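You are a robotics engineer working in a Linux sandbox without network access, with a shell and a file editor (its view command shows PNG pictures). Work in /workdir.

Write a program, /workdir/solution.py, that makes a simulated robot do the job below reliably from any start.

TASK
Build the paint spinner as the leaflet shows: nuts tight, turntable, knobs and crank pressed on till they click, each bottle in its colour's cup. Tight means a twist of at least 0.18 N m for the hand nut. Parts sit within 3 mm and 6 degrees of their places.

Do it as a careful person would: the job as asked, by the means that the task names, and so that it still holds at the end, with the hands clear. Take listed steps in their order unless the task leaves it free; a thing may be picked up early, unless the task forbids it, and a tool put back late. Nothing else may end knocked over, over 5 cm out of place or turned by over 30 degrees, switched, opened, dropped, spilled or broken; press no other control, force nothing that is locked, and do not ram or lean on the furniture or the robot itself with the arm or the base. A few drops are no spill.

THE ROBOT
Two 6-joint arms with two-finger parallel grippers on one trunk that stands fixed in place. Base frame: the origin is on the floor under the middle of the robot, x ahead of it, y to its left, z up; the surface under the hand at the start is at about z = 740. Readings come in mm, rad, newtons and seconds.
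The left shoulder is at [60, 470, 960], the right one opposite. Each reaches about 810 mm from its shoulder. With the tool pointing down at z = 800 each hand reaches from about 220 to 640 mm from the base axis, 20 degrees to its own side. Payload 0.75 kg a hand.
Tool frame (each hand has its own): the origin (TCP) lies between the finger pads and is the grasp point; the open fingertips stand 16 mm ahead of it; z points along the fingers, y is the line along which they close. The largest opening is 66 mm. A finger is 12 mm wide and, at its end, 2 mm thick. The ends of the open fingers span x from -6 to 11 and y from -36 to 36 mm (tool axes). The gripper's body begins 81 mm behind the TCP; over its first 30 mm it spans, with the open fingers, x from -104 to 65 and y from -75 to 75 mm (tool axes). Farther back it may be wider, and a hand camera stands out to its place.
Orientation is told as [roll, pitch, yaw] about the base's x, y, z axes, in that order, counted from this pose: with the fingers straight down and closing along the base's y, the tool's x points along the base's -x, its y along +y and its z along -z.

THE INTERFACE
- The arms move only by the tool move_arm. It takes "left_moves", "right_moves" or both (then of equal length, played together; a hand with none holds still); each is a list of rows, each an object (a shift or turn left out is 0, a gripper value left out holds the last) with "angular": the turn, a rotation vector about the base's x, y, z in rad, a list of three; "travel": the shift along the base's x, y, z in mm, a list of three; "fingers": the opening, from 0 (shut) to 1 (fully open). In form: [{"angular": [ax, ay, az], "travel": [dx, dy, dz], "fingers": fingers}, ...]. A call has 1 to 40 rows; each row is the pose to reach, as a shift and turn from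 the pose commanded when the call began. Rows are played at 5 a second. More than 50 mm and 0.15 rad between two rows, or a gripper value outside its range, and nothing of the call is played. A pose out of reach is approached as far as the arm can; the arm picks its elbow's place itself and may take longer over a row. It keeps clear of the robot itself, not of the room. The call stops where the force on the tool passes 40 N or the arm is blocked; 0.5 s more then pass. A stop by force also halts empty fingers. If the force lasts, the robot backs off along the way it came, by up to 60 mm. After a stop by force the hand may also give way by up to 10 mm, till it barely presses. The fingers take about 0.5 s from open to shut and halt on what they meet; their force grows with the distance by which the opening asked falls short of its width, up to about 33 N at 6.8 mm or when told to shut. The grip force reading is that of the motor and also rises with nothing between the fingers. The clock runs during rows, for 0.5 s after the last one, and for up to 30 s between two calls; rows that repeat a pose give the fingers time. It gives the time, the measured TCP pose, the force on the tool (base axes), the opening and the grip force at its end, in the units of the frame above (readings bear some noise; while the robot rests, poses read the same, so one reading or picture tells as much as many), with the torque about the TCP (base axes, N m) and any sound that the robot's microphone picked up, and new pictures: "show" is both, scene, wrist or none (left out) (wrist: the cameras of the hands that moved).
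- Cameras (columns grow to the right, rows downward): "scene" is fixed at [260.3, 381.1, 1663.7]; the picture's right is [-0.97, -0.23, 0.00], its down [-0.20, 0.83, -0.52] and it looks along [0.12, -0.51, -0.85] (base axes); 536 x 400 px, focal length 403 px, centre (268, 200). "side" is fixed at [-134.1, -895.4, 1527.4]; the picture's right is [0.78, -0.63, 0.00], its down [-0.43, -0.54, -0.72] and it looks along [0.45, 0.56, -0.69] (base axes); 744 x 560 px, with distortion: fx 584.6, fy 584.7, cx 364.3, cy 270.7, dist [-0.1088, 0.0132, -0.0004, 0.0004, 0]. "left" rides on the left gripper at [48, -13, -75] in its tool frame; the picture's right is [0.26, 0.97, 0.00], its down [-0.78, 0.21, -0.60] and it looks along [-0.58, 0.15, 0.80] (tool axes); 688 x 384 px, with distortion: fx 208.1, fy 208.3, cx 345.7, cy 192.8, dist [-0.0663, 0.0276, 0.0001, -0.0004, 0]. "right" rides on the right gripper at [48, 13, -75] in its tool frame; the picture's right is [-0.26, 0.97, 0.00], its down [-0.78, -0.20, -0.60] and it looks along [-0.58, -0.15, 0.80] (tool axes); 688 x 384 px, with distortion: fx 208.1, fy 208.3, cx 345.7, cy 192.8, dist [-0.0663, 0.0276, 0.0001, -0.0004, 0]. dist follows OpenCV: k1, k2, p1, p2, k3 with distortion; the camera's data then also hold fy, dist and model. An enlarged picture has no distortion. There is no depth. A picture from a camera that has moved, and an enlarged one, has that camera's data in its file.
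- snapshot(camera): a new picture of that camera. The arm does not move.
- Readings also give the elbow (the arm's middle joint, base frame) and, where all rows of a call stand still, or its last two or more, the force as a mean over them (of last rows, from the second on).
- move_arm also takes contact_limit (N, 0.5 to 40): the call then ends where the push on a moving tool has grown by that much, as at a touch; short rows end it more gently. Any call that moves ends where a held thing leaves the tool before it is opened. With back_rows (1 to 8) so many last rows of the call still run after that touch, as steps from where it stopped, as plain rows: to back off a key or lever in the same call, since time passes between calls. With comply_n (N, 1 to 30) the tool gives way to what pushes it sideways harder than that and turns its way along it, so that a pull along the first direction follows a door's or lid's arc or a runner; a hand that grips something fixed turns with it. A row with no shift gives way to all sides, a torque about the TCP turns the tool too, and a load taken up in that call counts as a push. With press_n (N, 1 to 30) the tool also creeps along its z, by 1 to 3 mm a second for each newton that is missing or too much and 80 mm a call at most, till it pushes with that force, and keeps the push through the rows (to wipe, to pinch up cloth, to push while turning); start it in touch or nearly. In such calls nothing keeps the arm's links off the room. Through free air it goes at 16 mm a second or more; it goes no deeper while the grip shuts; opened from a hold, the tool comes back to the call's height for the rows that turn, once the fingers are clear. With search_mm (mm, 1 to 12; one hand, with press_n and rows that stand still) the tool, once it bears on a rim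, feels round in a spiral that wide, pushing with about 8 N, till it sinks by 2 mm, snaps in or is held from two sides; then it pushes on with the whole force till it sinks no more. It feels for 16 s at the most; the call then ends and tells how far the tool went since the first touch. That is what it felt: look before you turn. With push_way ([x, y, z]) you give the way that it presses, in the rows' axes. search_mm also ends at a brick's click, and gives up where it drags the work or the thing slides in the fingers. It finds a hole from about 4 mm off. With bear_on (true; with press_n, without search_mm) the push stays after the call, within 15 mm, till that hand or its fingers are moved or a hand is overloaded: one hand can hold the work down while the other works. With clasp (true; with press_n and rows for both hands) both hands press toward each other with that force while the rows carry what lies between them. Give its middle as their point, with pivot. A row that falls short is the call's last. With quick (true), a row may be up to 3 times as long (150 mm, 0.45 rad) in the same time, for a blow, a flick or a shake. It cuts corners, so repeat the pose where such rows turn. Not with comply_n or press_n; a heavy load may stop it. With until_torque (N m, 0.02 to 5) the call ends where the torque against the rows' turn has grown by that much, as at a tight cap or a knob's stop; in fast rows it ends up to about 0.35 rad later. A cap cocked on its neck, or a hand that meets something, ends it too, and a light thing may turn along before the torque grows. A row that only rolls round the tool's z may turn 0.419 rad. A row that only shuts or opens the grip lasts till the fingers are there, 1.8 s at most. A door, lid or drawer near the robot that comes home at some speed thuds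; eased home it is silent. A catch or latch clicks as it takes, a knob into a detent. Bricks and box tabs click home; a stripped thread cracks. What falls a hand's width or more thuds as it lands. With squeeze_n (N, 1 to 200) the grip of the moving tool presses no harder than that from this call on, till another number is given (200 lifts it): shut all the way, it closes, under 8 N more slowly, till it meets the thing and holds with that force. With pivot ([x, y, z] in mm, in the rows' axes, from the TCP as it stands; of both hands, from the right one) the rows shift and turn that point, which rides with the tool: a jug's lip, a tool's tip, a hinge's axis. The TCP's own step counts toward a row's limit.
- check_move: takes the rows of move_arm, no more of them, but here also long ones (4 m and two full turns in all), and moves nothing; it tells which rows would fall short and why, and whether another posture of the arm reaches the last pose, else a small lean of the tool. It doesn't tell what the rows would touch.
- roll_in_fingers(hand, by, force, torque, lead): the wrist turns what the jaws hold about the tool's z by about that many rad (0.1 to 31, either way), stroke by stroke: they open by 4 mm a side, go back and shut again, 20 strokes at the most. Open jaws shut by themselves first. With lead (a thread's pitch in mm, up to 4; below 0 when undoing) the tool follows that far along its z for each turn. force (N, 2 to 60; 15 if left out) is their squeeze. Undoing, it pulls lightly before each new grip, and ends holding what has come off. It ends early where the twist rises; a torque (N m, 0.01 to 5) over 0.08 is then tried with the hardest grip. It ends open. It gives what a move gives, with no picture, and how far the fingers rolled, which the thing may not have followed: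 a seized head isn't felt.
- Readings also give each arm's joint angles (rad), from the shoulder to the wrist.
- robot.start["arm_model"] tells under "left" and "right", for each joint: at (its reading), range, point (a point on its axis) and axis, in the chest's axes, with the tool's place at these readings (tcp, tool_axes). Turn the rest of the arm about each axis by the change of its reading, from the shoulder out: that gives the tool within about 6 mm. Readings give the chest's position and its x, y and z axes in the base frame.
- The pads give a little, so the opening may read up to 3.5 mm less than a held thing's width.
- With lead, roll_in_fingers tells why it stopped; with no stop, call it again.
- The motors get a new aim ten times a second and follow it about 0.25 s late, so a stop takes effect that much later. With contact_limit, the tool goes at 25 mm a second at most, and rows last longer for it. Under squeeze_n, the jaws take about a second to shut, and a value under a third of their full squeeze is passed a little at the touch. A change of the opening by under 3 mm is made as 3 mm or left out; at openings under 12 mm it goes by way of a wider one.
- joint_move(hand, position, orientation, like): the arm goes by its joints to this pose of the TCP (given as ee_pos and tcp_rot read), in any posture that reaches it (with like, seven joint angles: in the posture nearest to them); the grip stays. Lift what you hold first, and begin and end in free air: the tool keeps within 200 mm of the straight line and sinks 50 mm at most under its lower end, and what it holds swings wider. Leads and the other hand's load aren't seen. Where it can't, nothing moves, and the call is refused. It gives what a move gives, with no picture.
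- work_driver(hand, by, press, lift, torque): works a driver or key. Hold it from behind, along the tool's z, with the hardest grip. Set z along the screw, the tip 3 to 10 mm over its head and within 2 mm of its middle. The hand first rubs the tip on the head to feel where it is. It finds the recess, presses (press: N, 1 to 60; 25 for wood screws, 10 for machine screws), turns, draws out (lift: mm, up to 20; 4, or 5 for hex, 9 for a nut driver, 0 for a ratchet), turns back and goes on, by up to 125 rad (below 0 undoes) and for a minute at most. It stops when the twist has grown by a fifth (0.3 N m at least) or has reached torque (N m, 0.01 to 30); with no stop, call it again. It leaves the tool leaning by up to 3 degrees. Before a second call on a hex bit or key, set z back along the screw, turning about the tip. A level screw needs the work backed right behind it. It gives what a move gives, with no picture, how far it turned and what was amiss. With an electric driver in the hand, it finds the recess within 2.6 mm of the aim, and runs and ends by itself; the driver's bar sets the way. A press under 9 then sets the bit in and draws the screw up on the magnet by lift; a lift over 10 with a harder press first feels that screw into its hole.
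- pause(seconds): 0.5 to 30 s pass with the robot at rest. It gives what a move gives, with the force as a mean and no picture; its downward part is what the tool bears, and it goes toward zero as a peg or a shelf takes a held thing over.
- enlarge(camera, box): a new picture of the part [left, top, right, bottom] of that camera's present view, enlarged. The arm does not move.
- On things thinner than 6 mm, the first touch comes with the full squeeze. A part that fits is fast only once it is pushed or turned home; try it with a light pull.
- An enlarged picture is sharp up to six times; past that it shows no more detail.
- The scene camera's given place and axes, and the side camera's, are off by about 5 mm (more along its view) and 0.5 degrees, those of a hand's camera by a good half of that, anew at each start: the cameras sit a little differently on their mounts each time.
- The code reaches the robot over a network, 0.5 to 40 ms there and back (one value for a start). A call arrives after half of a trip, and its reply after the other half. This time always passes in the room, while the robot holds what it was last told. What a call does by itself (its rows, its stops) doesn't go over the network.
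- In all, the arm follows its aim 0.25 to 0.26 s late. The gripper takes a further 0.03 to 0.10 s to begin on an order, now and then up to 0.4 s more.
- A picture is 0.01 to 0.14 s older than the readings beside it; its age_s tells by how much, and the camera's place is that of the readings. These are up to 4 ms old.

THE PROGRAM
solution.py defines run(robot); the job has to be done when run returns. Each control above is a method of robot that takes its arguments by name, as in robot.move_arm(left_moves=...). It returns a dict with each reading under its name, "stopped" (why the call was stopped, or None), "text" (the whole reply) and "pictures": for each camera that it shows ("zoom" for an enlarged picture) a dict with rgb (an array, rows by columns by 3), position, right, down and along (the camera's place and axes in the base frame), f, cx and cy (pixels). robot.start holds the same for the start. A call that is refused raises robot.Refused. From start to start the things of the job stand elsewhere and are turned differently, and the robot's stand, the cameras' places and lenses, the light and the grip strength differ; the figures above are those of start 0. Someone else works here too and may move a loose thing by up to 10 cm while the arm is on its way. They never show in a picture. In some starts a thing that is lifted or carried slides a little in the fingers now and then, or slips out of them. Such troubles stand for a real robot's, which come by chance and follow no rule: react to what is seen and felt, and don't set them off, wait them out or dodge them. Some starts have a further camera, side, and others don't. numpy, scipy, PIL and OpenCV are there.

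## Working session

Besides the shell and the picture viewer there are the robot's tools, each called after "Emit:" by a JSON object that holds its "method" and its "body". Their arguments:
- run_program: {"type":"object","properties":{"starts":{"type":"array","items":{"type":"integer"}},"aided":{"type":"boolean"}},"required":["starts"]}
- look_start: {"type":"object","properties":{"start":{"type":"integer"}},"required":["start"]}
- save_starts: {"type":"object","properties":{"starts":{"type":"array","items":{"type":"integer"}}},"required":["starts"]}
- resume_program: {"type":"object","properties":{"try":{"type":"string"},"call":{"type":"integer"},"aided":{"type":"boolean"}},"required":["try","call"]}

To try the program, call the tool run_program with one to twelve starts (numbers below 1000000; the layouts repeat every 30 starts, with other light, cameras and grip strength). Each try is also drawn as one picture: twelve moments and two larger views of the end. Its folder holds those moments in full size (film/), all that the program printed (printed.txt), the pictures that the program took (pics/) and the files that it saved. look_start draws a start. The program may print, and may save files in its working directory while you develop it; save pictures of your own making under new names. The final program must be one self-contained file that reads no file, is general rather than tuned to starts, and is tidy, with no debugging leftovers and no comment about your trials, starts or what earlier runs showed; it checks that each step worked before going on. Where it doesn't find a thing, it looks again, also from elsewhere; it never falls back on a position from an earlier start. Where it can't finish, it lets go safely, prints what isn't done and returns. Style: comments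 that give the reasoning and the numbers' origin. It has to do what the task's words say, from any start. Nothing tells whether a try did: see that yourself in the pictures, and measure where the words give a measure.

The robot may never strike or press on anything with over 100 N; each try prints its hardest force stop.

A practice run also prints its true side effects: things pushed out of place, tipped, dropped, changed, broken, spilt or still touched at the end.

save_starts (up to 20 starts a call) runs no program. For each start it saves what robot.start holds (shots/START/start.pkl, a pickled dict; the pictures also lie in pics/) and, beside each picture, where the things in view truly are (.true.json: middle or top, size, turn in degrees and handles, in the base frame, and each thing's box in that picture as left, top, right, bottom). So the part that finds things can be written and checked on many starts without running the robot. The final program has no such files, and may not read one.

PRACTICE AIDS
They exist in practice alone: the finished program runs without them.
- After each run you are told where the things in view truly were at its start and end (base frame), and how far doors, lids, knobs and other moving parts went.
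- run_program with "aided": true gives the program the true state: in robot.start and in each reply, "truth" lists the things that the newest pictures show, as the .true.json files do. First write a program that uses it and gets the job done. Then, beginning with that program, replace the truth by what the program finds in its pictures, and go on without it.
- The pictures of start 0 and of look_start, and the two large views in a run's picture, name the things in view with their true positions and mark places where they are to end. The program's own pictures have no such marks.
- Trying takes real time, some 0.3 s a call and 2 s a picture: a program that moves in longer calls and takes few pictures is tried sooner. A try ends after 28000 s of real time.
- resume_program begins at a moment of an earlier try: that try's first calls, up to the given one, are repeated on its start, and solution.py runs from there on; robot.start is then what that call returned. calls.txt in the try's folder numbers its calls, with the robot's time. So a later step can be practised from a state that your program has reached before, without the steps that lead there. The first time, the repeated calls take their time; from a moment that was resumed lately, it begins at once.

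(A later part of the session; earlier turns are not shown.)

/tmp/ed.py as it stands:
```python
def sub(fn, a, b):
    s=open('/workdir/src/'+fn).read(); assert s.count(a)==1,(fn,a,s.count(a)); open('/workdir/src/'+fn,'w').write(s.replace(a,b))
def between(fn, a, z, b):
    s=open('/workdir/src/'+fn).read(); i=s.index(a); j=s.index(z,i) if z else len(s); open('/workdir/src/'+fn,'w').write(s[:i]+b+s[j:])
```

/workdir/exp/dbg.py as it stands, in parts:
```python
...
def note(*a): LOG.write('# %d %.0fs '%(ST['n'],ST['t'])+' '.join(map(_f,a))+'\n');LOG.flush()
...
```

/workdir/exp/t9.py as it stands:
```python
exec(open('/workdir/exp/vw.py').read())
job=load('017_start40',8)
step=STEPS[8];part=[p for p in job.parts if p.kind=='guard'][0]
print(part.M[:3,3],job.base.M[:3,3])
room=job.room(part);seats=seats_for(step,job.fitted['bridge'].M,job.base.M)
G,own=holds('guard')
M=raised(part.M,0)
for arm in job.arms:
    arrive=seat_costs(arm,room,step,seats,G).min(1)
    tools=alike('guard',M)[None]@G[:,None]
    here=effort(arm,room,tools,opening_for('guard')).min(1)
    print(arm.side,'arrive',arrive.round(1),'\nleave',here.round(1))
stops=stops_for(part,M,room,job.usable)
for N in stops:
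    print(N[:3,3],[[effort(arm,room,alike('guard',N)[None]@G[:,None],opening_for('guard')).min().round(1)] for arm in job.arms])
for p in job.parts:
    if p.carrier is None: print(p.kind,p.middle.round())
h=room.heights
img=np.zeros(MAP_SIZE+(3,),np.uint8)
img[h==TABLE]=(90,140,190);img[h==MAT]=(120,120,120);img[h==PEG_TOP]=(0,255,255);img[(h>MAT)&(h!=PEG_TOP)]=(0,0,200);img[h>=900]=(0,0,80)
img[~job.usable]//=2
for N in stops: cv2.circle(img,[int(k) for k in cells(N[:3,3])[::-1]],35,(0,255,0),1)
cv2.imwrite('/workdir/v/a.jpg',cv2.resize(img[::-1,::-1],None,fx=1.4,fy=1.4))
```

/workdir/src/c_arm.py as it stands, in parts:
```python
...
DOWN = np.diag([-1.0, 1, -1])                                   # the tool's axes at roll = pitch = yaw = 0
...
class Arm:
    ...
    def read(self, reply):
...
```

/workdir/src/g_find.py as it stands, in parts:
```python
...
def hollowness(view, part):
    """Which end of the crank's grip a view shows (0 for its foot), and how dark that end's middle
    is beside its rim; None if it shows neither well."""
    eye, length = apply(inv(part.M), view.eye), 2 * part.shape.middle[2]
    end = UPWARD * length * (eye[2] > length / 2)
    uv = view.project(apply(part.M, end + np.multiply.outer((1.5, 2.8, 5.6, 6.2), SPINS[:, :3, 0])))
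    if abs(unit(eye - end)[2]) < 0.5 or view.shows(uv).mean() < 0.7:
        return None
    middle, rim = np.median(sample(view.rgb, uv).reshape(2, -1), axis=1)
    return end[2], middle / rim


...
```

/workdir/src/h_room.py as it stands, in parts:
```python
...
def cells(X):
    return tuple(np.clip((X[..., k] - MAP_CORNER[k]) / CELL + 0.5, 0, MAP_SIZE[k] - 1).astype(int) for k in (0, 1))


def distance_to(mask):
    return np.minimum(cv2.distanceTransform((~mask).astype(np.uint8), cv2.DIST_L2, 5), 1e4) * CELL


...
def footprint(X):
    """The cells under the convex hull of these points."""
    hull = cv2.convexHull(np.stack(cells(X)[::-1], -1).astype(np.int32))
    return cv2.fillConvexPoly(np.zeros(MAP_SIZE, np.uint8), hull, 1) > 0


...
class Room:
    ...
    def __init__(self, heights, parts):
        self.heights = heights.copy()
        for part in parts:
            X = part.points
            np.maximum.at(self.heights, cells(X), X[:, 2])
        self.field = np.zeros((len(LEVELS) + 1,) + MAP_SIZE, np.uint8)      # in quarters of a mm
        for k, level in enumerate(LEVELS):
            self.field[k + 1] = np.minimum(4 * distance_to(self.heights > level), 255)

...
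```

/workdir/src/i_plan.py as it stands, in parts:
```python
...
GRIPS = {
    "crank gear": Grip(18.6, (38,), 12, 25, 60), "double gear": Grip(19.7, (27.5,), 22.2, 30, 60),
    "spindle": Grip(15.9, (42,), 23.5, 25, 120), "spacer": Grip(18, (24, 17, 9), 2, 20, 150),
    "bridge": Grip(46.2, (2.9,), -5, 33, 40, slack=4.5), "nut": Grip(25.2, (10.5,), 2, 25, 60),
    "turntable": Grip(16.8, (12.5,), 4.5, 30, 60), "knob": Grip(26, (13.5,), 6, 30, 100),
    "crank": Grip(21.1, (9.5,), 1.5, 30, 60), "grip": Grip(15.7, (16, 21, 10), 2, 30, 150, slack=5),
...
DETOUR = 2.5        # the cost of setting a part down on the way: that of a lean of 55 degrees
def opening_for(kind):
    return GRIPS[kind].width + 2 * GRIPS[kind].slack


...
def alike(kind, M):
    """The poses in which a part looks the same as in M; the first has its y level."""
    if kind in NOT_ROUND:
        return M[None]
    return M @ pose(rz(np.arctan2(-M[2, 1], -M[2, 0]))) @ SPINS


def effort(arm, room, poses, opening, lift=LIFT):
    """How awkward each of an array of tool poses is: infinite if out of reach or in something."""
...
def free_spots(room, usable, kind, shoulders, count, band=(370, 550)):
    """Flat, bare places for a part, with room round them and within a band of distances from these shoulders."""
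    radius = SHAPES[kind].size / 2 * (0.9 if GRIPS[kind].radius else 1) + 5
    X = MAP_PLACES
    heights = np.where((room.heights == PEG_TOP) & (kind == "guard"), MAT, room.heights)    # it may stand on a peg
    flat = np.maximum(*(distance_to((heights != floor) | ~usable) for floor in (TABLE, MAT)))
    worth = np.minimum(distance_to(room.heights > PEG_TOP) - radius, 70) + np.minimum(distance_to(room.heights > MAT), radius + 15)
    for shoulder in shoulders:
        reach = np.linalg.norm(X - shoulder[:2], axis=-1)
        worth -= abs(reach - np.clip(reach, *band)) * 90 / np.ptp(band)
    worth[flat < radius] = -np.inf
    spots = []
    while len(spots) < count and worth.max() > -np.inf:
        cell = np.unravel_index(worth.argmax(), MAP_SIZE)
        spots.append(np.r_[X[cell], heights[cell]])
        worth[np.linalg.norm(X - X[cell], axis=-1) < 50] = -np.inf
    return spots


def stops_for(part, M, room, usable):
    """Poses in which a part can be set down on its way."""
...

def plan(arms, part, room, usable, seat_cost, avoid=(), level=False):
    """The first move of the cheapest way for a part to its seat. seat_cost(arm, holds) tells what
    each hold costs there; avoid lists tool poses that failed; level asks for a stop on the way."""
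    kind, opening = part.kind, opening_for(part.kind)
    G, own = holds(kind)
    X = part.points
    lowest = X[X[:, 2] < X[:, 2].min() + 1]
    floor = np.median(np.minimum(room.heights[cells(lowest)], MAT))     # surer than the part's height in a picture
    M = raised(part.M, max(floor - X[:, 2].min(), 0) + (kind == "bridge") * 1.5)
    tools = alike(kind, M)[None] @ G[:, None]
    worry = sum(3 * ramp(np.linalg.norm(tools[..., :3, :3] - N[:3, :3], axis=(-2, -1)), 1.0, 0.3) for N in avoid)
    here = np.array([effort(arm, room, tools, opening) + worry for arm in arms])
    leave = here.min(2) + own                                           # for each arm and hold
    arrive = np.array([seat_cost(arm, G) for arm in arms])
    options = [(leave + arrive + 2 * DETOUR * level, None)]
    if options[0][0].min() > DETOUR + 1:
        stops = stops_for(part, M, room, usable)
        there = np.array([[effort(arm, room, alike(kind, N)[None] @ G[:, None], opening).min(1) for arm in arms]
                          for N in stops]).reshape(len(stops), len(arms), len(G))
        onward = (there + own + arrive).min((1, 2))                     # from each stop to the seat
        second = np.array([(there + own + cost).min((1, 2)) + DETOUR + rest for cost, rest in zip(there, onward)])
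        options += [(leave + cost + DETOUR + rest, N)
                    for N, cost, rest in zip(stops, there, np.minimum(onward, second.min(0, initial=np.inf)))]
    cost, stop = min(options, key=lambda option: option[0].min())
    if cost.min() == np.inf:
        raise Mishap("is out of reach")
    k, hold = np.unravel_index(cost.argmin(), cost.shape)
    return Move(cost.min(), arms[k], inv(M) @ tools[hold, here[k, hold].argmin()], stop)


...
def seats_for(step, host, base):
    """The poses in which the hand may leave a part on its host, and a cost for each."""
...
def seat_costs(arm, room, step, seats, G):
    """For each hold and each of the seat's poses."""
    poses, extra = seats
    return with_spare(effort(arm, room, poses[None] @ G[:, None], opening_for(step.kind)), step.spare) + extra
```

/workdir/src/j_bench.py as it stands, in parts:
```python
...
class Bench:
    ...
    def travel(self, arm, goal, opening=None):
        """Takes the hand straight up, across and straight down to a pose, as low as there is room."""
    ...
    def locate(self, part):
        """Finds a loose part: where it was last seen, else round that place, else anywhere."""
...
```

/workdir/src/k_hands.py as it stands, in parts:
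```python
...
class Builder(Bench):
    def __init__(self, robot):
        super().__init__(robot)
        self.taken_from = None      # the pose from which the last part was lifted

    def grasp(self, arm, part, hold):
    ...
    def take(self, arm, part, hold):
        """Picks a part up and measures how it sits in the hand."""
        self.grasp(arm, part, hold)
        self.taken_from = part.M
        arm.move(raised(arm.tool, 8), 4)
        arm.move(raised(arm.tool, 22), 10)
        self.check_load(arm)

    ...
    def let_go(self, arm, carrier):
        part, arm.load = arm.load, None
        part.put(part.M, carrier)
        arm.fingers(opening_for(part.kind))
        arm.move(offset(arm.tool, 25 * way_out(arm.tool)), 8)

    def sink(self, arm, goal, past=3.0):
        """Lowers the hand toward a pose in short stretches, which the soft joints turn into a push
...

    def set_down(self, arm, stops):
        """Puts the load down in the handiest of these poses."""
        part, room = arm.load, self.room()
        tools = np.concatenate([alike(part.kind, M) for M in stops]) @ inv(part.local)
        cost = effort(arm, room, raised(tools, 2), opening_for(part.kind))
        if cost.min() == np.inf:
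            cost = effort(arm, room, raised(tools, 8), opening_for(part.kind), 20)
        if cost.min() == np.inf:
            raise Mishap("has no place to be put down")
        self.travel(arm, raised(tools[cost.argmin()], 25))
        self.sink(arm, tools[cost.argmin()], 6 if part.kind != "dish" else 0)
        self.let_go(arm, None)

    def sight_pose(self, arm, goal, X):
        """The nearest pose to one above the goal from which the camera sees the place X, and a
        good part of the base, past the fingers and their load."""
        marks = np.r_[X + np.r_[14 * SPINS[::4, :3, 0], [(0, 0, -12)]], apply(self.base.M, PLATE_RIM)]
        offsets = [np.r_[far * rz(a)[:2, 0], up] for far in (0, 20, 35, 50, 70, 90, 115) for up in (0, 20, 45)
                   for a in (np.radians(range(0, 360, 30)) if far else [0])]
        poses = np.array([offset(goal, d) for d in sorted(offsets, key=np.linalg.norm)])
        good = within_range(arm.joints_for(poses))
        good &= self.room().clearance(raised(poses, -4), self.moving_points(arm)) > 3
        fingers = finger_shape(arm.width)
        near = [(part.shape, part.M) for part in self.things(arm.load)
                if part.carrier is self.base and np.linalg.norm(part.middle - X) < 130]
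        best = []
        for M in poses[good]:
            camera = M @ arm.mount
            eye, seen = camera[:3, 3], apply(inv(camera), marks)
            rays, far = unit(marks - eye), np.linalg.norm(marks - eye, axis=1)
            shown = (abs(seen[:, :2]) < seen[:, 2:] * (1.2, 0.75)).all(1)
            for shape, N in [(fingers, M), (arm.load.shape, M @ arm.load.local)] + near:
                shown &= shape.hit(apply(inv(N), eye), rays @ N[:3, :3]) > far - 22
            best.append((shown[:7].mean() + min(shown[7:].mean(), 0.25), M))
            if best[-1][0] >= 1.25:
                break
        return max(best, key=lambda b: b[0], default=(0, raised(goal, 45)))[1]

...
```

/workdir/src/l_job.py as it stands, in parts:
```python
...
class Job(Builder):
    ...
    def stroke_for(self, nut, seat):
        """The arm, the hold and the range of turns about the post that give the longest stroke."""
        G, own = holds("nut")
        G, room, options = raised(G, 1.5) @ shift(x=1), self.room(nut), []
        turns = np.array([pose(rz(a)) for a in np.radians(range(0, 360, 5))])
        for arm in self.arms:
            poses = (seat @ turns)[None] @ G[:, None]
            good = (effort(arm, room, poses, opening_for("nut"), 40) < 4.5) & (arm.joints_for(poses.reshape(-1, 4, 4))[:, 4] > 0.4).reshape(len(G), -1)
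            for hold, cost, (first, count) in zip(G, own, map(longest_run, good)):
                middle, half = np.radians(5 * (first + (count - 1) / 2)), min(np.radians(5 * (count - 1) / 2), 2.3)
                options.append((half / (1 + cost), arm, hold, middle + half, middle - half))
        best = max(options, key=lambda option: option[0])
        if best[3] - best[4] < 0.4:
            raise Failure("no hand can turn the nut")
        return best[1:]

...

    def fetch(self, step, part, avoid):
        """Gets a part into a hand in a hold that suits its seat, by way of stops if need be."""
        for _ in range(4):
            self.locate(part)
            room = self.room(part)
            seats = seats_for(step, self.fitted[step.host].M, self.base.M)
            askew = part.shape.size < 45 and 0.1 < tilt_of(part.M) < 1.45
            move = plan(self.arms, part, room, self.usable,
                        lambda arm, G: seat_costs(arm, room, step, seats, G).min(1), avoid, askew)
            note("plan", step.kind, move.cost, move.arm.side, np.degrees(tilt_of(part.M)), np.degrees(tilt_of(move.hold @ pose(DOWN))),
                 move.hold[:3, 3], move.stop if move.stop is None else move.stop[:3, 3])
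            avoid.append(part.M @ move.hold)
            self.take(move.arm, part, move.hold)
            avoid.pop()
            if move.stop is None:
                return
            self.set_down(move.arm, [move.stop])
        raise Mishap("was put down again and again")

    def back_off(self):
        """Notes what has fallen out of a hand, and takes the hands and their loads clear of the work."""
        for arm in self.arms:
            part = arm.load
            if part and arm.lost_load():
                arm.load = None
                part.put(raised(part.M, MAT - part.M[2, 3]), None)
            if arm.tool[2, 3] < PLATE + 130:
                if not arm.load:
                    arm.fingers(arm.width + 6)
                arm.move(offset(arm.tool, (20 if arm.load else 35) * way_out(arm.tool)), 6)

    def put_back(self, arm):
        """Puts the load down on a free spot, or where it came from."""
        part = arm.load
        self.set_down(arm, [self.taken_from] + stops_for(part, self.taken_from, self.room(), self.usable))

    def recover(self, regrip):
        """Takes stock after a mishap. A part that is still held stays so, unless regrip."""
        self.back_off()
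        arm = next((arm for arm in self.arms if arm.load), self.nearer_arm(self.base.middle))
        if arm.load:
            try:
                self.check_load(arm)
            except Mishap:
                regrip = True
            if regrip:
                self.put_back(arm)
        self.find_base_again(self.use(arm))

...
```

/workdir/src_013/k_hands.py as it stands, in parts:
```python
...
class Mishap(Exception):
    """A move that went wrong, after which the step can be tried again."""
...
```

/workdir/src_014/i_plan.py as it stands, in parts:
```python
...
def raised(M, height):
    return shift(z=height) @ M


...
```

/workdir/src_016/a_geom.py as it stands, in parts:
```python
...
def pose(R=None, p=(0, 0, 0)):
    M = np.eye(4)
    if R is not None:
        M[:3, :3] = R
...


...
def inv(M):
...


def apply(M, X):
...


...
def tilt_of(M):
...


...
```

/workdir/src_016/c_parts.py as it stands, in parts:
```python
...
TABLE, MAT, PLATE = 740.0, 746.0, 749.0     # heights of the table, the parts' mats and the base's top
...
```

View /workdir/v/a.jpg

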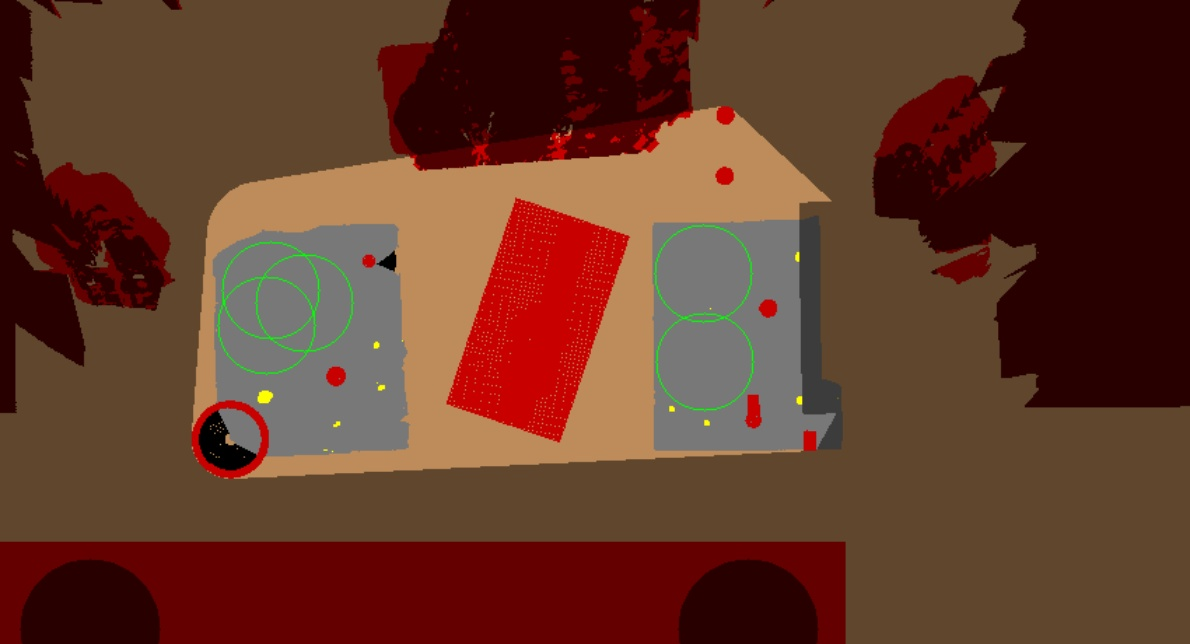

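```bash
cd /workdir; cp -r src src_017; grep -n '"guard"\|"dish"\|"turntable"\|"knob"' src/c_parts.py | head; python3 - <<'EOF'
exec(open('/workdir/exp/ed.py').read())
sub('i_plan','''    flat = np.maximum(*(distance_to((heights != floor) | ~usable) for floor in (TABLE, MAT)))
''','''    overhang = radius - 28 if GRIPS[kind].radius else 0         # a wide, flat foot may jut out over a mat's edge
    flat = np.maximum(*(np.minimum(distance_to((heights > floor) | ~usable), distance_to(heights != floor) + overhang)
                        for floor in (TABLE, MAT)))
''')
sub('i_plan','''        worth -= abs(reach - np.clip(reach, *band)) * 90 / np.ptp(band)
''','''        outside = abs(reach - np.clip(reach, *band))
        worth -= outside * 90 / np.ptp(band) + (outside / 20) ** 2
''')
sub('h_room','''            np.maximum.at(self.heights, cells(X), X[:, 2])
''','''            np.maximum.at(self.heights, cells(X), np.maximum(X[:, 2], heights[cells(X)] + 1))   # it may have been seen too low
''')
EOF
./build.sh exp/dbg.py exp/e7.py; python3 exp/t9.py | head -16; cat exp/t7.py
```

```text
95:    "guard": Shape().lathe([(13.6, 0), (67.6, 0), (75.1, 44), (71.9, 44), (65.2, 3), (13.6, 3), (13.6, 0)], "teal"),
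96:    "turntable": Shape().lathe([(0, 0), (38, 0), (38, 3), (8.75, 3), (8, 20.7), (0, 20.7)], "purple"),
97:    "dish": Shape().lathe([(9.5, 0.3), (40.9, 0), (54.3, 14), (40.7, 0.6), (9.5, 0.3)], "white", skip=(1,)),
98:    "knob": Shape().lathe([(0, 0), (18.05, 0), (18.05, 2), (13, 2), (13, 20.6), (12.05, 22.55), (0, 22.55)], "pink"),
110:    "nut": [0, 35], "guard": [0], "turntable": [0], "dish": [0], "knob": [0, 104], "crank": [0, (90, 0), (-90, 0)],
2464 solution.py
[623.   226.62 741.8 ] [ 501.67 -169.48  748.9 ]
right arrive [0.1 0.  0.  0.  0.  0.  0.  0.  0.1 0.  0.  0.  0.  0.  0.  0. ] 
leave [inf inf inf inf inf inf inf inf inf inf inf inf inf inf inf inf]
left arrive [inf inf inf inf inf inf inf inf inf inf inf inf inf inf inf inf] 
leave [inf 0.2 0.2 0.3 0.2 0.2 0.2 0.2 inf 0.1 0.1 0.  0.  0.  0.  0. ]
[544. 212. 746.] [[np.float64(inf)], [np.float64(0.0)]]
[526. 164. 746.] [[np.float64(inf)], [np.float64(0.0)]]
[494. 218. 746.] [[np.float64(inf)], [np.float64(0.0)]]
[ 442. -408.  746.] [[np.float64(0.0)], [np.float64(inf)]]
[ 568. -406.  746.] [[np.float64(0.0)], [np.float64(inf)]]
[544. 212. 746.] [[np.float64(inf)], [np.float64(0.0)]]
[494. 218. 746.] [[np.float64(inf)], [np.float64(0.0)]]
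guard [623. 227. 764.]
dish [331. 270. 749.]
turntable [586.  72. 750.]
knob [422. 119. 754.]
exec(open('/workdir/exp/vw.py').read())
job=load('016_start53',16);kind='red bottle';p=[p for p in job.parts if p.kind==kind][0];room=job.room(p);G,own=holds(kind);arm=job.right
step=[s for s in STEPS if s.kind==kind][0];seats=seats_for(step,job.fitted[step.host].M,job.base.M)
SC=seat_costs(arm,room,step,seats,G).min(1);lean=np.round(np.degrees(np.arctan2(G[:,0,2],-G[:,2,2]))).astype(int)
print('seat',sorted(set(lean[SC<99].tolist())),arm.offset)
for rest,yaw,x in((0,0,803),(0,0,830),(0,0,750),(0,0,700),(90,90,770),(90,180,790),(90,135,770)):
    M=resting(kind,rest,np.radians(yaw),np.array([x,-400,740.]));T=alike(kind,M)[None]@G[:,None];F=T.reshape(-1,4,4)
    q=arm.joints_for(F);a=within_range(q);b=a&within_range(arm.joints_for(raised(F,60)));c=np.full(len(F),-99.);far=(q[:,2]>0.3);c[far]=room.clearance(F[far],hand_points(opening_for(kind)))
    L=lambda m:sorted(set(lean[m.reshape(len(G),-1).any(1)].tolist()))
    print(rest,yaw,x,'range',L(a),'lift',L(b),'clear',L(b&(c>=0)),'any clear',L((c>=0)&(q[:,2]>0.46)))Traceback (most recent call last):
  File "<stdin>", line 2, in <module>
  File "<string>", line 2, in sub
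FileNotFoundError: [Errno 2] No such file or directory: '/workdir/src/i_plan'
```

```bash
cd /workdir; cat exp/ed.py; python3 - <<'EOF'
exec(open('/workdir/exp/ed.py').read())
sub('i_plan.py','''    flat = np.maximum(*(distance_to((heights != floor) | ~usable) for floor in (TABLE, MAT)))
''','''    overhang = radius - 28 if GRIPS[kind].radius else 0         # a wide, flat foot may jut out over a mat's edge
    flat = np.maximum(*(np.minimum(distance_to((heights > floor) | ~usable), distance_to(heights != floor) + overhang)
                        for floor in (TABLE, MAT)))
''')
sub('i_plan.py','''        worth -= abs(reach - np.clip(reach, *band)) * 90 / np.ptp(band)
''','''        outside = abs(reach - np.clip(reach, *band))
        worth -= outside * 90 / np.ptp(band) + (outside / 20) ** 2
''')
sub('h_room.py','''            np.maximum.at(self.heights, cells(X), X[:, 2])
''','''            np.maximum.at(self.heights, cells(X), np.maximum(X[:, 2], heights[cells(X)] + 1))   # it may have been seen too low
''')
EOF
./build.sh exp/dbg.py exp/e7.py; python3 exp/t9.py | head -13 | tail -8; sed -n 60,125p src/c_parts.py
```

```text
def sub(fn, a, b):
    s=open('/workdir/src/'+fn).read(); assert s.count(a)==1,(fn,a,s.count(a)); open('/workdir/src/'+fn,'w').write(s.replace(a,b))
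def between(fn, a, z, b):
    s=open('/workdir/src/'+fn).read(); i=s.index(a); j=s.index(z,i) if z else len(s); open('/workdir/src/'+fn,'w').write(s[:i]+b+s[j:])
2467 solution.py
[508. 152. 746.] [[np.float64(inf)], [np.float64(0.0)]]
[490. 200. 746.] [[np.float64(inf)], [np.float64(0.0)]]
[540. 192. 746.] [[np.float64(inf)], [np.float64(0.0)]]
[ 458. -362.  746.] [[np.float64(0.0)], [np.float64(inf)]]
[ 582. -370.  746.] [[np.float64(0.0)], [np.float64(inf)]]
[544. 212. 746.] [[np.float64(inf)], [np.float64(0.0)]]
[494. 240. 746.] [[np.float64(inf)], [np.float64(0.0)]]
guard [623. 227. 764.]
    return shape


def bridge_shape():
    shape = Shape().block((-150, -23.1, 0), (150, 23.1, 5.8), "green")
    shape.lathe([(12.55, 5.8), (12.55, 12), (8.1, 12), (8.1, 7)], "green", (SPINDLE_X, 0), skip=(3,))
    for x, r in ((CRANK_X, 10.15), (-POST_X, 3.1), (POST_X, 3.1)):
        shape.lathe([(r + 1, 5.82), (r, 5.82), (r, 5.5)], "green", (x, 0), skip=(0, 2))
    return shape


def nut_shape():
    shape = Shape().teeth(12, [(12, 3.08), (12.8, 0.3)], 4.4, 14.2, "black")
    shape.lathe([(12.3, 4.4), (12.3, 13.9)], "black", skip=(0, 1)).lathe([(0, 0), (8, 0), (8, 4.4)], "black", skip=(1, 2))
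    return shape.lathe([(5, 14.9), (3.25, 14.9), (3.25, 12)], "black", skip=(0, 2))


def bottle_shape(colour):
    return (Shape().lathe([(0, 0), (11, 0), (11.9, 1), (11.9, 46), (7.6, 51.7)], colour, skip=(4,))
            .lathe([(7.6, 51.7), (7.6, 61), (4, 61), (1.9, 75), (0, 75)], "white"))


BASE, FITTINGS = fittings(Shape().sheet(154.7, 84.8, "plate")), fittings(Shape())
SHAPES = {
    "base": BASE,
    "crank gear": Shape().teeth(30, WHEEL, 2.2, 10, "red")
    .lathe([(9.3, 10), (9.3, 50.6), (8.7, 51.2)] + rod(6, 51.2, 60, 0.8), "red"),
    "double gear": Shape().teeth(30, WHEEL, 13.5, 21.2, "yellow")
    .lathe([(9.85, 21.2), (9.85, 32.7), (3.2, 32.7), (3.2, 21.2)], "yellow", skip=(3,))
    .lathe([(0, 0), (11.5, 0), (11.5, 13.5)], "yellow", skip=(1, 2)),
    "spindle": Shape().teeth(10, PINION, 11.9, 21.8, "blue").lathe([(0, 0), (10.4, 0), (10.4, 11.9)], "blue", skip=(2,))
    .lathe([(7.95, 21.8), (7.95, 52.9), (7.35, 53.5)] + rod(5.4, 53.5, 63.8, 0.8), "blue"),
    "spacer": Shape().lathe([(3.4, 0), (8.6, 0), (9, 0.5), (9, 33.3), (8.6, 33.8), (3.4, 33.8), (3.4, 0)], "white", skip=(2, 3)),
    "bridge": bridge_shape(),
    "nut": nut_shape(),
    "guard": Shape().lathe([(13.6, 0), (67.6, 0), (75.1, 44), (71.9, 44), (65.2, 3), (13.6, 3), (13.6, 0)], "teal"),
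    "turntable": Shape().lathe([(0, 0), (38, 0), (38, 3), (8.75, 3), (8, 20.7), (0, 20.7)], "purple"),
    "dish": Shape().lathe([(9.5, 0.3), (40.9, 0), (54.3, 14), (40.7, 0.6), (9.5, 0.3)], "white", skip=(1,)),
    "knob": Shape().lathe([(0, 0), (18.05, 0), (18.05, 2), (13, 2), (13, 20.6), (12.05, 22.55), (0, 22.55)], "pink"),
    "crank": Shape().lathe([(0, 0)] + rod(10.55, 0, 16.6, 1), "orange").block((8, -7.55, 0), (35.9, 7.55, 8.3), "orange")
    .lathe(rod(4, 8.3, 21, 0.6), "orange", (THROW, 0)),
    "grip": Shape().lathe([(4.6, 8), (4.6, 0), (6.9, 0), (7.85, 1), (7.85, 25.4), (6.8, 27.4), (0, 27.4)], "black", skip=(0,)),
    **{colour + " bottle": bottle_shape(colour) for colour in CUPS},
}


# The ways in which each part can rest, as turns from upright about its y (or x) in degrees: the
# faces of its convex hull that have its centre of mass above them.
RESTS = {
    "crank gear": [0], "double gear": [0], "spindle": [0, 105], "spacer": [0, 90], "bridge": [0, (18, 0), (-18, 0)],
    "nut": [0, 35], "guard": [0], "turntable": [0], "dish": [0], "knob": [0, 104], "crank": [0, (90, 0), (-90, 0)],
    "grip": [0, 90], **{colour + " bottle": [0, 90] for colour in CUPS},
}
NOT_ROUND = ("bridge", "crank")
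KIT = list(RESTS) + ["spacer", "nut"]


def resting(kind, rest, yaw, place):
    """The pose of a part that rests so, with its middle over the place."""
    shape = SHAPES[kind]
    about_x, about_y = np.radians(rest if isinstance(rest, tuple) else (0, rest))
    R = rz(yaw) @ ry(about_y) @ rx(about_x)
    return pose(R, place - np.r_[(R @ shape.middle)[:2], (shape.points @ R[2]).min()])


# A finger's sections, from its silhouettes in the other hand's camera: z, least and greatest x,
```

```bash
cd /workdir; python3 - <<'EOF'
exec(open('/workdir/exp/ed.py').read())
sub('i_plan.py','''def plan(arms, part, room, usable, seat_cost, avoid=(), level=False):
    """The first move of the cheapest way for a part to its seat. seat_cost(arm, holds) tells what
    each hold costs there; avoid lists tool poses that failed; level asks for a stop on the way."""''','''def plan(arms, part, room, usable, seat_cost, surcharge, avoid=()):
    """The first move of the cheapest way for a part to its seat, or None. seat_cost(arm, holds) tells what
    each hold costs there, surcharge is added to a way with no stop, and avoid lists tool poses that failed."""''')
sub('i_plan.py','leave + arrive + 2 * DETOUR * level','leave + arrive + surcharge')
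sub('i_plan.py','''        raise Mishap("is out of reach")
''','''        return None
''')
between('l_job.py','    def fetch(self, step, part, avoid):','    def back_off(self):','''    def route(self, step, part, avoid, *without):
        """The first move on a part's way to its seat, were these other parts not there."""
        room, seats = self.room(part, *without), seats_for(step, self.fitted[step.host].M, self.base.M)
        askew = part.shape.size < 45 and 0.1 < tilt_of(part.M) < 1.45       # only the table makes it truly level
        return plan(self.arms, part, room, self.usable, lambda arm, G: seat_costs(arm, room, step, seats, G).min(1),
                    2 * DETOUR * askew, avoid)

    def make_way(self, step, part, avoid):
        """Puts another loose part aside, the smallest that opens a way for this one."""
        loose = [other for other in self.parts if other.carrier is None and other is not part]
        for other in sorted(loose, key=lambda other: other.shape.size):
            if way := self.route(step, part, avoid, other):
                self.locate(other)
                needed = [other.points] + [apply(M, part.shape.points) for M in (part.M, way.stop) if M is not None]
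                elsewhere = self.usable & (distance_to(np.any([footprint(X) for X in needed], axis=0)) > 20)
                if move := plan(self.arms, other, self.room(other), elsewhere, lambda arm, G: np.zeros(len(G)), np.inf):
                    note("make way", other.kind, move.arm.side, move.stop[:3, 3])
                    self.take(move.arm, other, move.hold)
                    return self.set_down(move.arm, [move.stop])
        raise Mishap("is out of reach")

    def fetch(self, step, part, avoid):
        """Gets a part into a hand in a hold that suits its seat, by way of stops if need be."""
        self.empty_hands()
        for _ in range(5):
            self.locate(part)
            move = self.route(step, part, avoid)
            if not move:
                self.make_way(step, part, avoid)
                continue
            note("plan", step.kind, move.cost, move.arm.side, np.degrees(tilt_of(part.M)), np.degrees(tilt_of(move.hold @ pose(DOWN))),
                 move.hold[:3, 3], move.stop if move.stop is None else move.stop[:3, 3])
            avoid.append(part.M @ move.hold)
            self.take(move.arm, part, move.hold)
            avoid.pop()
            if move.stop is None:
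                return
            self.set_down(move.arm, [move.stop])
        raise Mishap("was put down again and again")

''')
between('l_job.py','    def put_back(self, arm):','    def recover(self, regrip):','''    def empty_hands(self):
        """Puts any load down on a free spot, or where it came from."""
        for arm in self.arms:
            if arm.load:
                self.set_down(arm, [self.taken_from] + stops_for(arm.load, self.taken_from, self.room(), self.usable))

''')
sub('l_job.py','''                self.put_back(arm)
        self.find_base''','''                self.empty_hands()
        self.find_base''')
sub('l_job.py','''        for arm in self.arms:
            if arm.load:
                self.put_back(arm)
        self.park''','''        self.empty_hands()
        self.park''')
sub('k_hands.py','''        self.taken_from = None      # the pose from which the last part was lifted
''','''        self.taken_from = self.taken_with = None        # the poses of the last part and of the tool that lifted it
''')
sub('k_hands.py','''        self.taken_from = part.M
''','''        self.taken_from, self.taken_with = part.M, arm.tool
''')
between('k_hands.py','    def set_down(self, arm, stops):','    def sight_pose(','''    def set_down(self, arm, stops):
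        """Puts the load down in the handiest of these poses. If it sits too badly in the hand for
        any, the hand goes back to where it took it."""
        part, room = arm.load, self.room()
        tools = np.concatenate([alike(part.kind, M) for M in stops]) @ inv(part.local)
        cost = effort(arm, room, raised(tools, 2), opening_for(part.kind))
        if cost.min() == np.inf:
            cost = effort(arm, room, raised(tools, 8), opening_for(part.kind), 20)
        goal = tools[cost.argmin()] if cost.min() < np.inf else self.taken_with
        self.travel(arm, raised(goal, 25))
        self.sink(arm, goal, 6 if part.kind != "dish" else 0)
        self.let_go(arm, None)

''')
EOF
./build.sh exp/dbg.py exp/e7.py; cat exp/dbg.py | head -120; cat exp/st.py exp/ns.py exp/sl.py | head -60
```

```text
2487 solution.py


import pickle,os,time,traceback
np.set_printoptions(precision=2,suppress=True,linewidth=2200)
LOG=open('log.txt','w');ST={'n':0,'t':0,'k':0}
def _f(a): return '%.2f'%a if isinstance(a,(float,np.floating)) else str(a)
def note(*a): LOG.write('# %d %.0fs '%(ST['n'],ST['t'])+' '.join(map(_f,a))+'\n');LOG.flush()
class Rec:
    def __init__(s,r): s.r=r;s.start=r.start;s.Refused=r.Refused;s.log=[];s.job=None
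    def __getattr__(s,n):
        def f(**k):
            ST['n']+=1
            o=getattr(s.r,n)(**k);ST['t']=o.get('t',ST['t'])
            if n!='enlarge':
                h=k.get('hand') or ('left' if 'left_moves' in k else 'right');a=[x for x in s.job.arms if x.side==h][0]
                R=Rotation.from_euler("xyz",o[h+"_tcp_rot"]).as_matrix()@DOWN;M=forward(h,inverse(h,pose(R,o[h+'_ee_pos']))+a.offset)
                rows=k.get(h+'_moves',[]);opt={x:y for x,y in k.items() if not x.endswith('_moves') and x!='push_way'}
                known=('stop','t:','left_','right_','chest','left joints','right joints')
                extra=' | '.join(l for l in o['text'].split('\n') if l.strip() and not l.startswith(known))
                fr=__import__('sys')._getframe(1);st=[]
                while fr and len(st)<6: st.append(fr.f_code.co_name);fr=fr.f_back
                st=[x for x in st if x not in('send','follow','move','run','carry_out','w')]
                LOG.write('%d %.0fs %s %s r%d %s p%s F%s M%s w%.1f g%.0f %s %s %s\n'%(ST['n'],ST['t'],h[0],'<'.join(st[:2]),len(rows),rows and np.round(rows[-1]['travel'],1),np.round(M[:3,3],1),np.round(o.get(h+'_mean force',o[h+'_force'])),np.array(o[h+'_moment']),o[h+'_grip_width'],o[h+'_finger_force'],opt or '',(o['stopped'] or '')[:110],extra[:420]));LOG.flush()
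            s.log.append((n,k,{a:b for a,b in o.items() if a not in('pictures','truth')}));return o
        return f
def overlay(v,items,name,others=()):
    im=(np.clip(v.rgb*v.arm.balance,0,1)**0.8*255).astype(np.uint8)
    for sh,M in items:
        E=Edges(v,sh,M,others,spacing=7)
        for u,o in zip(E.uv,E.outline): cv2.circle(im,tuple(np.round(u*16).astype(int)),14,(0,255,0) if o else (0,255,255),-1,cv2.LINE_AA,4)
    ST['k']+=1;cv2.imwrite('o%04d_%03d_%s.jpg'%(ST['n'],ST['k'],name.replace(' ','_')),im[:,:,::-1])
_see=Bench.see
def w(self,views,part,*a,**k):
    M0=part.M;m=_see(self,views,part,*a,**k);d=difference(part.M,M0)
    note('see',part.kind,__import__('sys')._getframe(1).f_code.co_name,m,'d',np.degrees(d[:3]),d[3:],'at',part.M[:3,3],'tilt',np.degrees(tilt_of(part.M)))
    overlay(views[0],[(part.shape,part.M)],part.kind,self.in_front(part));return m
Bench.see=w
_sb=Builder.see_base
def w(self,view,*a):
    M0=self.base.M
    try: m=_sb(self,view,*a)
    finally: overlay(view,[(BASE,self.base.M)],'base',self.in_front(self.base))
    d=difference(self.base.M,M0);note('see base',__import__('sys')._getframe(1).f_code.co_name,m,'d',np.degrees(d[:3]),d[3:]);return m
Builder.see_base=w
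_sh=Builder.see_host
def w(self,arm,host,X):
    views=_sh(self,arm,host,X)
    if host is self.base: overlay(views[1],[(FITTINGS,self.base.M)],'pin',self.in_front(self.base))
    return views
Builder.see_host=w
ARMK=('offset','squeeze','command','told_mount','mount','mount_doubt','balance','woods','lens','q','width')
def checkpoint(job,name):
    th=job.things();car=lambda p:None if p.carrier is None else p.carrier.side if isinstance(p.carrier,Arm) else th.index(p.carrier)
    rest={k:v for k,v in vars(job).items() if k not in('robot','arms','right','left','base','parts','fitted')}
    d=dict(n=ST['n'],arms=[{k:getattr(a,k) for k in ARMK} for a in job.arms],parts=[(p.kind,p.local,car(p)) for p in th],fitted={k:th.index(p) for k,p in job.fitted.items()},rest=rest)
    import gzip;pickle.dump(d,gzip.open('ck_%s.pkl'%name,'wb',1));note('CHECKPOINT',name)
def drive(robot,job,first=0,last=99):
    for k,step in list(enumerate(job.steps()))[first:last]:
        checkpoint(job,str(k))
        try: job.carry_out(step)
        except Exception as e:
            note(traceback.format_exc());print(step.kind,repr(e)[:150])
            if any(a.load for a in job.arms) or k<6: break
    try: job.withdraw()
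    except Exception: note(traceback.format_exc())
    pickle.dump(robot.log,open('log.pkl','wb'))
def resume(robot,run,k,last=99):
    robot=Rec(robot);robot.job=job=Job.__new__(Job);restore(job,f'/workdir/runs/{run}/ck_{k}.pkl',robot);drive(robot,job,k,last)
def restore(job,fn,robot):
    import gzip;d=pickle.load(gzip.open(fn,'rb'));job.robot=robot;job.arms=[]
    for side,e in zip(('right','left'),d['arms']):
        a=Arm.__new__(Arm);vars(a).update(e);a.robot,a.side,a.load,a.reply,a.clicks=robot,side,None,{'text':''},0;job.arms.append(a)
    job.right,job.left=job.arms;th=[Part(k,M) for k,M,_ in d['parts']]
    for p,(_,_,c) in zip(th,d['parts']):
        if isinstance(c,str): p.carrier=getattr(job,c);p.carrier.load=p
        elif c is not None: p.carrier=th[c]
    job.base,job.parts=th[0],th[1:];job.fitted={k:th[i] for k,i in d['fitted'].items()};vars(job).update(d['rest']);ST['n']=d['n']
import re,glob,sys,collections
D=collections.defaultdict(list)
for r in sorted(glob.glob(f'/workdir/runs/{sys.argv[1]}_*')):
    kind=None;cur=None
    for l in open(r+'/log.txt'):
        m=re.match(r'# \d+ \S+ plan (\D+) ',l)
        if m: kind=m[1].split()[-1] if 'bottle' in m[1] else m[1]
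        m=re.match(r'# \d+ \S+ over \[ *(\S+) +(\S+) +([^\s\]]+)',l)
        if m: cur=[];D[kind].append(cur)
        m=re.match(r'# \d+ \S+ (sunk|searched) (\S+)',l)
        if m: cur.append('%d'%round(float(m[2])))
for k,v in D.items(): print(k,':',' '.join('>'.join(c) for c in v))
import re,glob,sys,numpy as np
for r in sorted(glob.glob(f'/workdir/runs/{sys.argv[1]}_*')):
    for part in open(r+'/log.txt').read().split(' strokes ')[1:]:
        part=part.split('CHECKPOINT')[0];head=part.split('\n')[0].split()
        F=[float(x) for x in re.findall(r' stroke .*\[.* ([-0-9.]+) *\]\n',part)];dz=[float(x) for x in re.findall(r'gripped \[.* ([-0-9.]+) *\]',part)]
        W=[np.convolve(list(map(float,x.split())),np.ones(3)/3).max() for x in re.findall(r'wrench \S+ \[(.*)\]',part)];T=re.findall(r' stroke (\S+)',part);t=re.findall(r'# \d+ (\d+)s',part)
        print(r[-2:],head[0][0],head[1][:-3],'span %.1f'%(float(head[-2])-float(head[-1])),'n',len(F),'turn',T[-1][:2],'Fz %.1f %.1f'%(np.median(F),np.max(F)),'dz %.1f'%np.median(dz),'mis',part.count('mishap'),'%ds'%(int(t[-1])-int(t[0])),' '.join('%d'%(100*w) for w in W))
import re,glob,sys
for r in sorted(sum([glob.glob(f'/workdir/runs/{a}_*') for a in sys.argv[1:]],[])):
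    try: L=open(r+'/log.txt').read().split('\n')
    except: continue
    for l in L:
        m=re.match(r'# \d+ \S+ plan (\D+) ',l)
        if m: kind=m[1]
        m=re.match(r'(\d+) (\d+)s . (\S+) .* p\[(.*?)\]',l)
        if m and m[3] in('fingers<grasp','fingers<take'): t0=int(m[2]);p0=list(map(float,m[4].split()))
        if m and 'left the tool' in l: print(r[-11:],m[1],kind,m[3],int(m[2])-t0,'s',[round(float(a)-b) for a,b in zip(m[4].split(),p0)])
```

```bash
cd /workdir; python3 exp/st.py 017 | head -40; python3 exp/ns.py 017 | head -30; python3 exp/sl.py 017 | head -20; for s in 31 34 35 38 40 42 43 45 46 47 49 52; do echo -n "$s: "; grep -c -i "snap" runs/017_start$s/log.txt; done
```

```text
crank gear : 1 0 0 -1 3 1 1 -1 0 -1 10 27>-2
double gear : 28>6 14>7 6 27>-1 28>-1 1 29>28 0 6 5 1 27>0 -1
spindle : -1 0 0 0 3 28>1 0 0 0 1 28>6 0
spacer : 55>38>0 0 39>1 38>0 1 39>0 38>-2 0 1 40>2 0 37>-1 37>-1 0 0 39>0 56>-2 0 -1 1 0 39>1 2 -1
bridge : 16>2>-1 0 20>10>4>-1 21>7>1 5>-1 13>0 0 20>3>0 2>0 5>1 21>4>4 2>2
nut : 8 7 6 6 6 7 4 6 5 5 6 6 6 4 7 3 14>6 8 16>5 6 6 14>6 6 7
guard : -1 0 3>1 0 0 1 1>3>3>2 1>0 1 2>1>1>0 0 1 4>0>-1>3 4>4>0>0 1
turntable : 1 1 10>1 1 2 2 1 2 10>1 10>1 1 0
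dish :            
knob : 15>1 14>1 1 1 15>1 14>1 14>8 14>1 1 13>1 13>0 15>10>5
crank : 8>0 -2 9>1 0 9>0 1 7>0 0 7>-2 9>-1 0
grip : 2 0 1 2 2 1 0 1   -2 2 2
bottle : 0 0 -1 0 0 -1 0 -1 -1 -2 -1 0 1 1 2 -2 0 0 0 0 0 4 -1 10 -1 -1 -1 0 0 1 1 0 -1 0
31 r 10 span 1.3 n 31 turn 39 Fz 0.5 4.0 dz -1.4 mis 0 502s 29 34
31 r 0 span 4.6 n 9 turn 38 Fz 0.4 8.8 dz -0.8 mis 0 282s 28 34
34 r 10 span 2.8 n 15 turn 39 Fz 0.4 2.7 dz -2.9 mis 1 340s 35
34 r 0 span 4.6 n 9 turn 38 Fz 0.2 1.1 dz -1.1 mis 0 289s 32 34
35 r 0 span 4.6 n 9 turn 38 Fz 1.0 5.8 dz -2.4 mis 0 289s 31 33
35 r 0 span 4.6 n 9 turn 38 Fz 2.2 6.3 dz -0.5 mis 0 291s 31 33
38 r 0 span 4.6 n 9 turn 38 Fz 1.3 4.9 dz -0.6 mis 0 321s 30 30 34
38 r 30 span 2.4 n 36 turn 82 Fz -0.4 1.9 dz -0.9 mis 0 760s 35
40 r 20 span 2.2 n 22 turn 38 Fz -0.8 1.4 dz -2.2 mis 0 567s 5 3 3 3 32 33
40 r 0 span 4.6 n 9 turn 38 Fz 1.6 3.5 dz -0.9 mis 0 298s 28 33
42 r 0 span 4.6 n 9 turn 38 Fz 1.3 5.1 dz -2.4 mis 0 290s 24 33
42 r 0 span 4.6 n 9 turn 38 Fz 0.5 5.1 dz -1.1 mis 0 307s 28 33
43 l 0 span 4.6 n 10 turn 38 Fz 3.1 7.0 dz -0.6 mis 0 346s 3 30 34
43 r 0 span 4.6 n 10 turn 39 Fz 2.3 6.6 dz -1.2 mis 0 303s 7 32
45 r 20 span 3.4 n 13 turn 38 Fz -0.2 0.9 dz -1.1 mis 0 410s 6 30 27 33
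45 r 0 span 4.6 n 9 turn 37 Fz 0.3 4.5 dz -0.3 mis 0 265s 33
46 r 0 span 4.6 n 10 turn 38 Fz 1.3 6.6 dz -1.6 mis 0 336s 5 28 33
46 r 0 span 4.6 n 10 turn 38 Fz 0.6 5.3 dz -2.0 mis 0 356s 5 30 35
47 r 0 span 4.6 n 9 turn 37 Fz 0.1 1.5 dz -0.6 mis 0 307s 28 33
47 r 20 span 1.0 n 42 turn 43 Fz 1.1 4.9 dz -1.1 mis 0 667s 31 34
49 l 0 span 4.6 n 10 turn 38 Fz 5.3 7.0 dz -3.2 mis 0 318s 4 33
49 r 0 span 4.6 n 9 turn 38 Fz 0.0 6.4 dz -1.6 mis 0 279s 27 34
52 l 0 span 4.6 n 10 turn 38 Fz 0.6 6.5 dz -3.3 mis 0 353s 4 5 34
52 r 0 span 4.6 n 9 turn 38 Fz 0.4 4.8 dz -2.5 mis 0 292s 32 35
017_start34 1024 red bottle take<fetch 3 s [-2, 0, 28]
017_start46 817 guard travel<set_down 31 s [-72, -738, 28]
31: 4
34: 4
35: 4
38: 4
40: 4
42: 4
43: 4
45: 4
46: 4
47: 4
49: 4
52: 1
```

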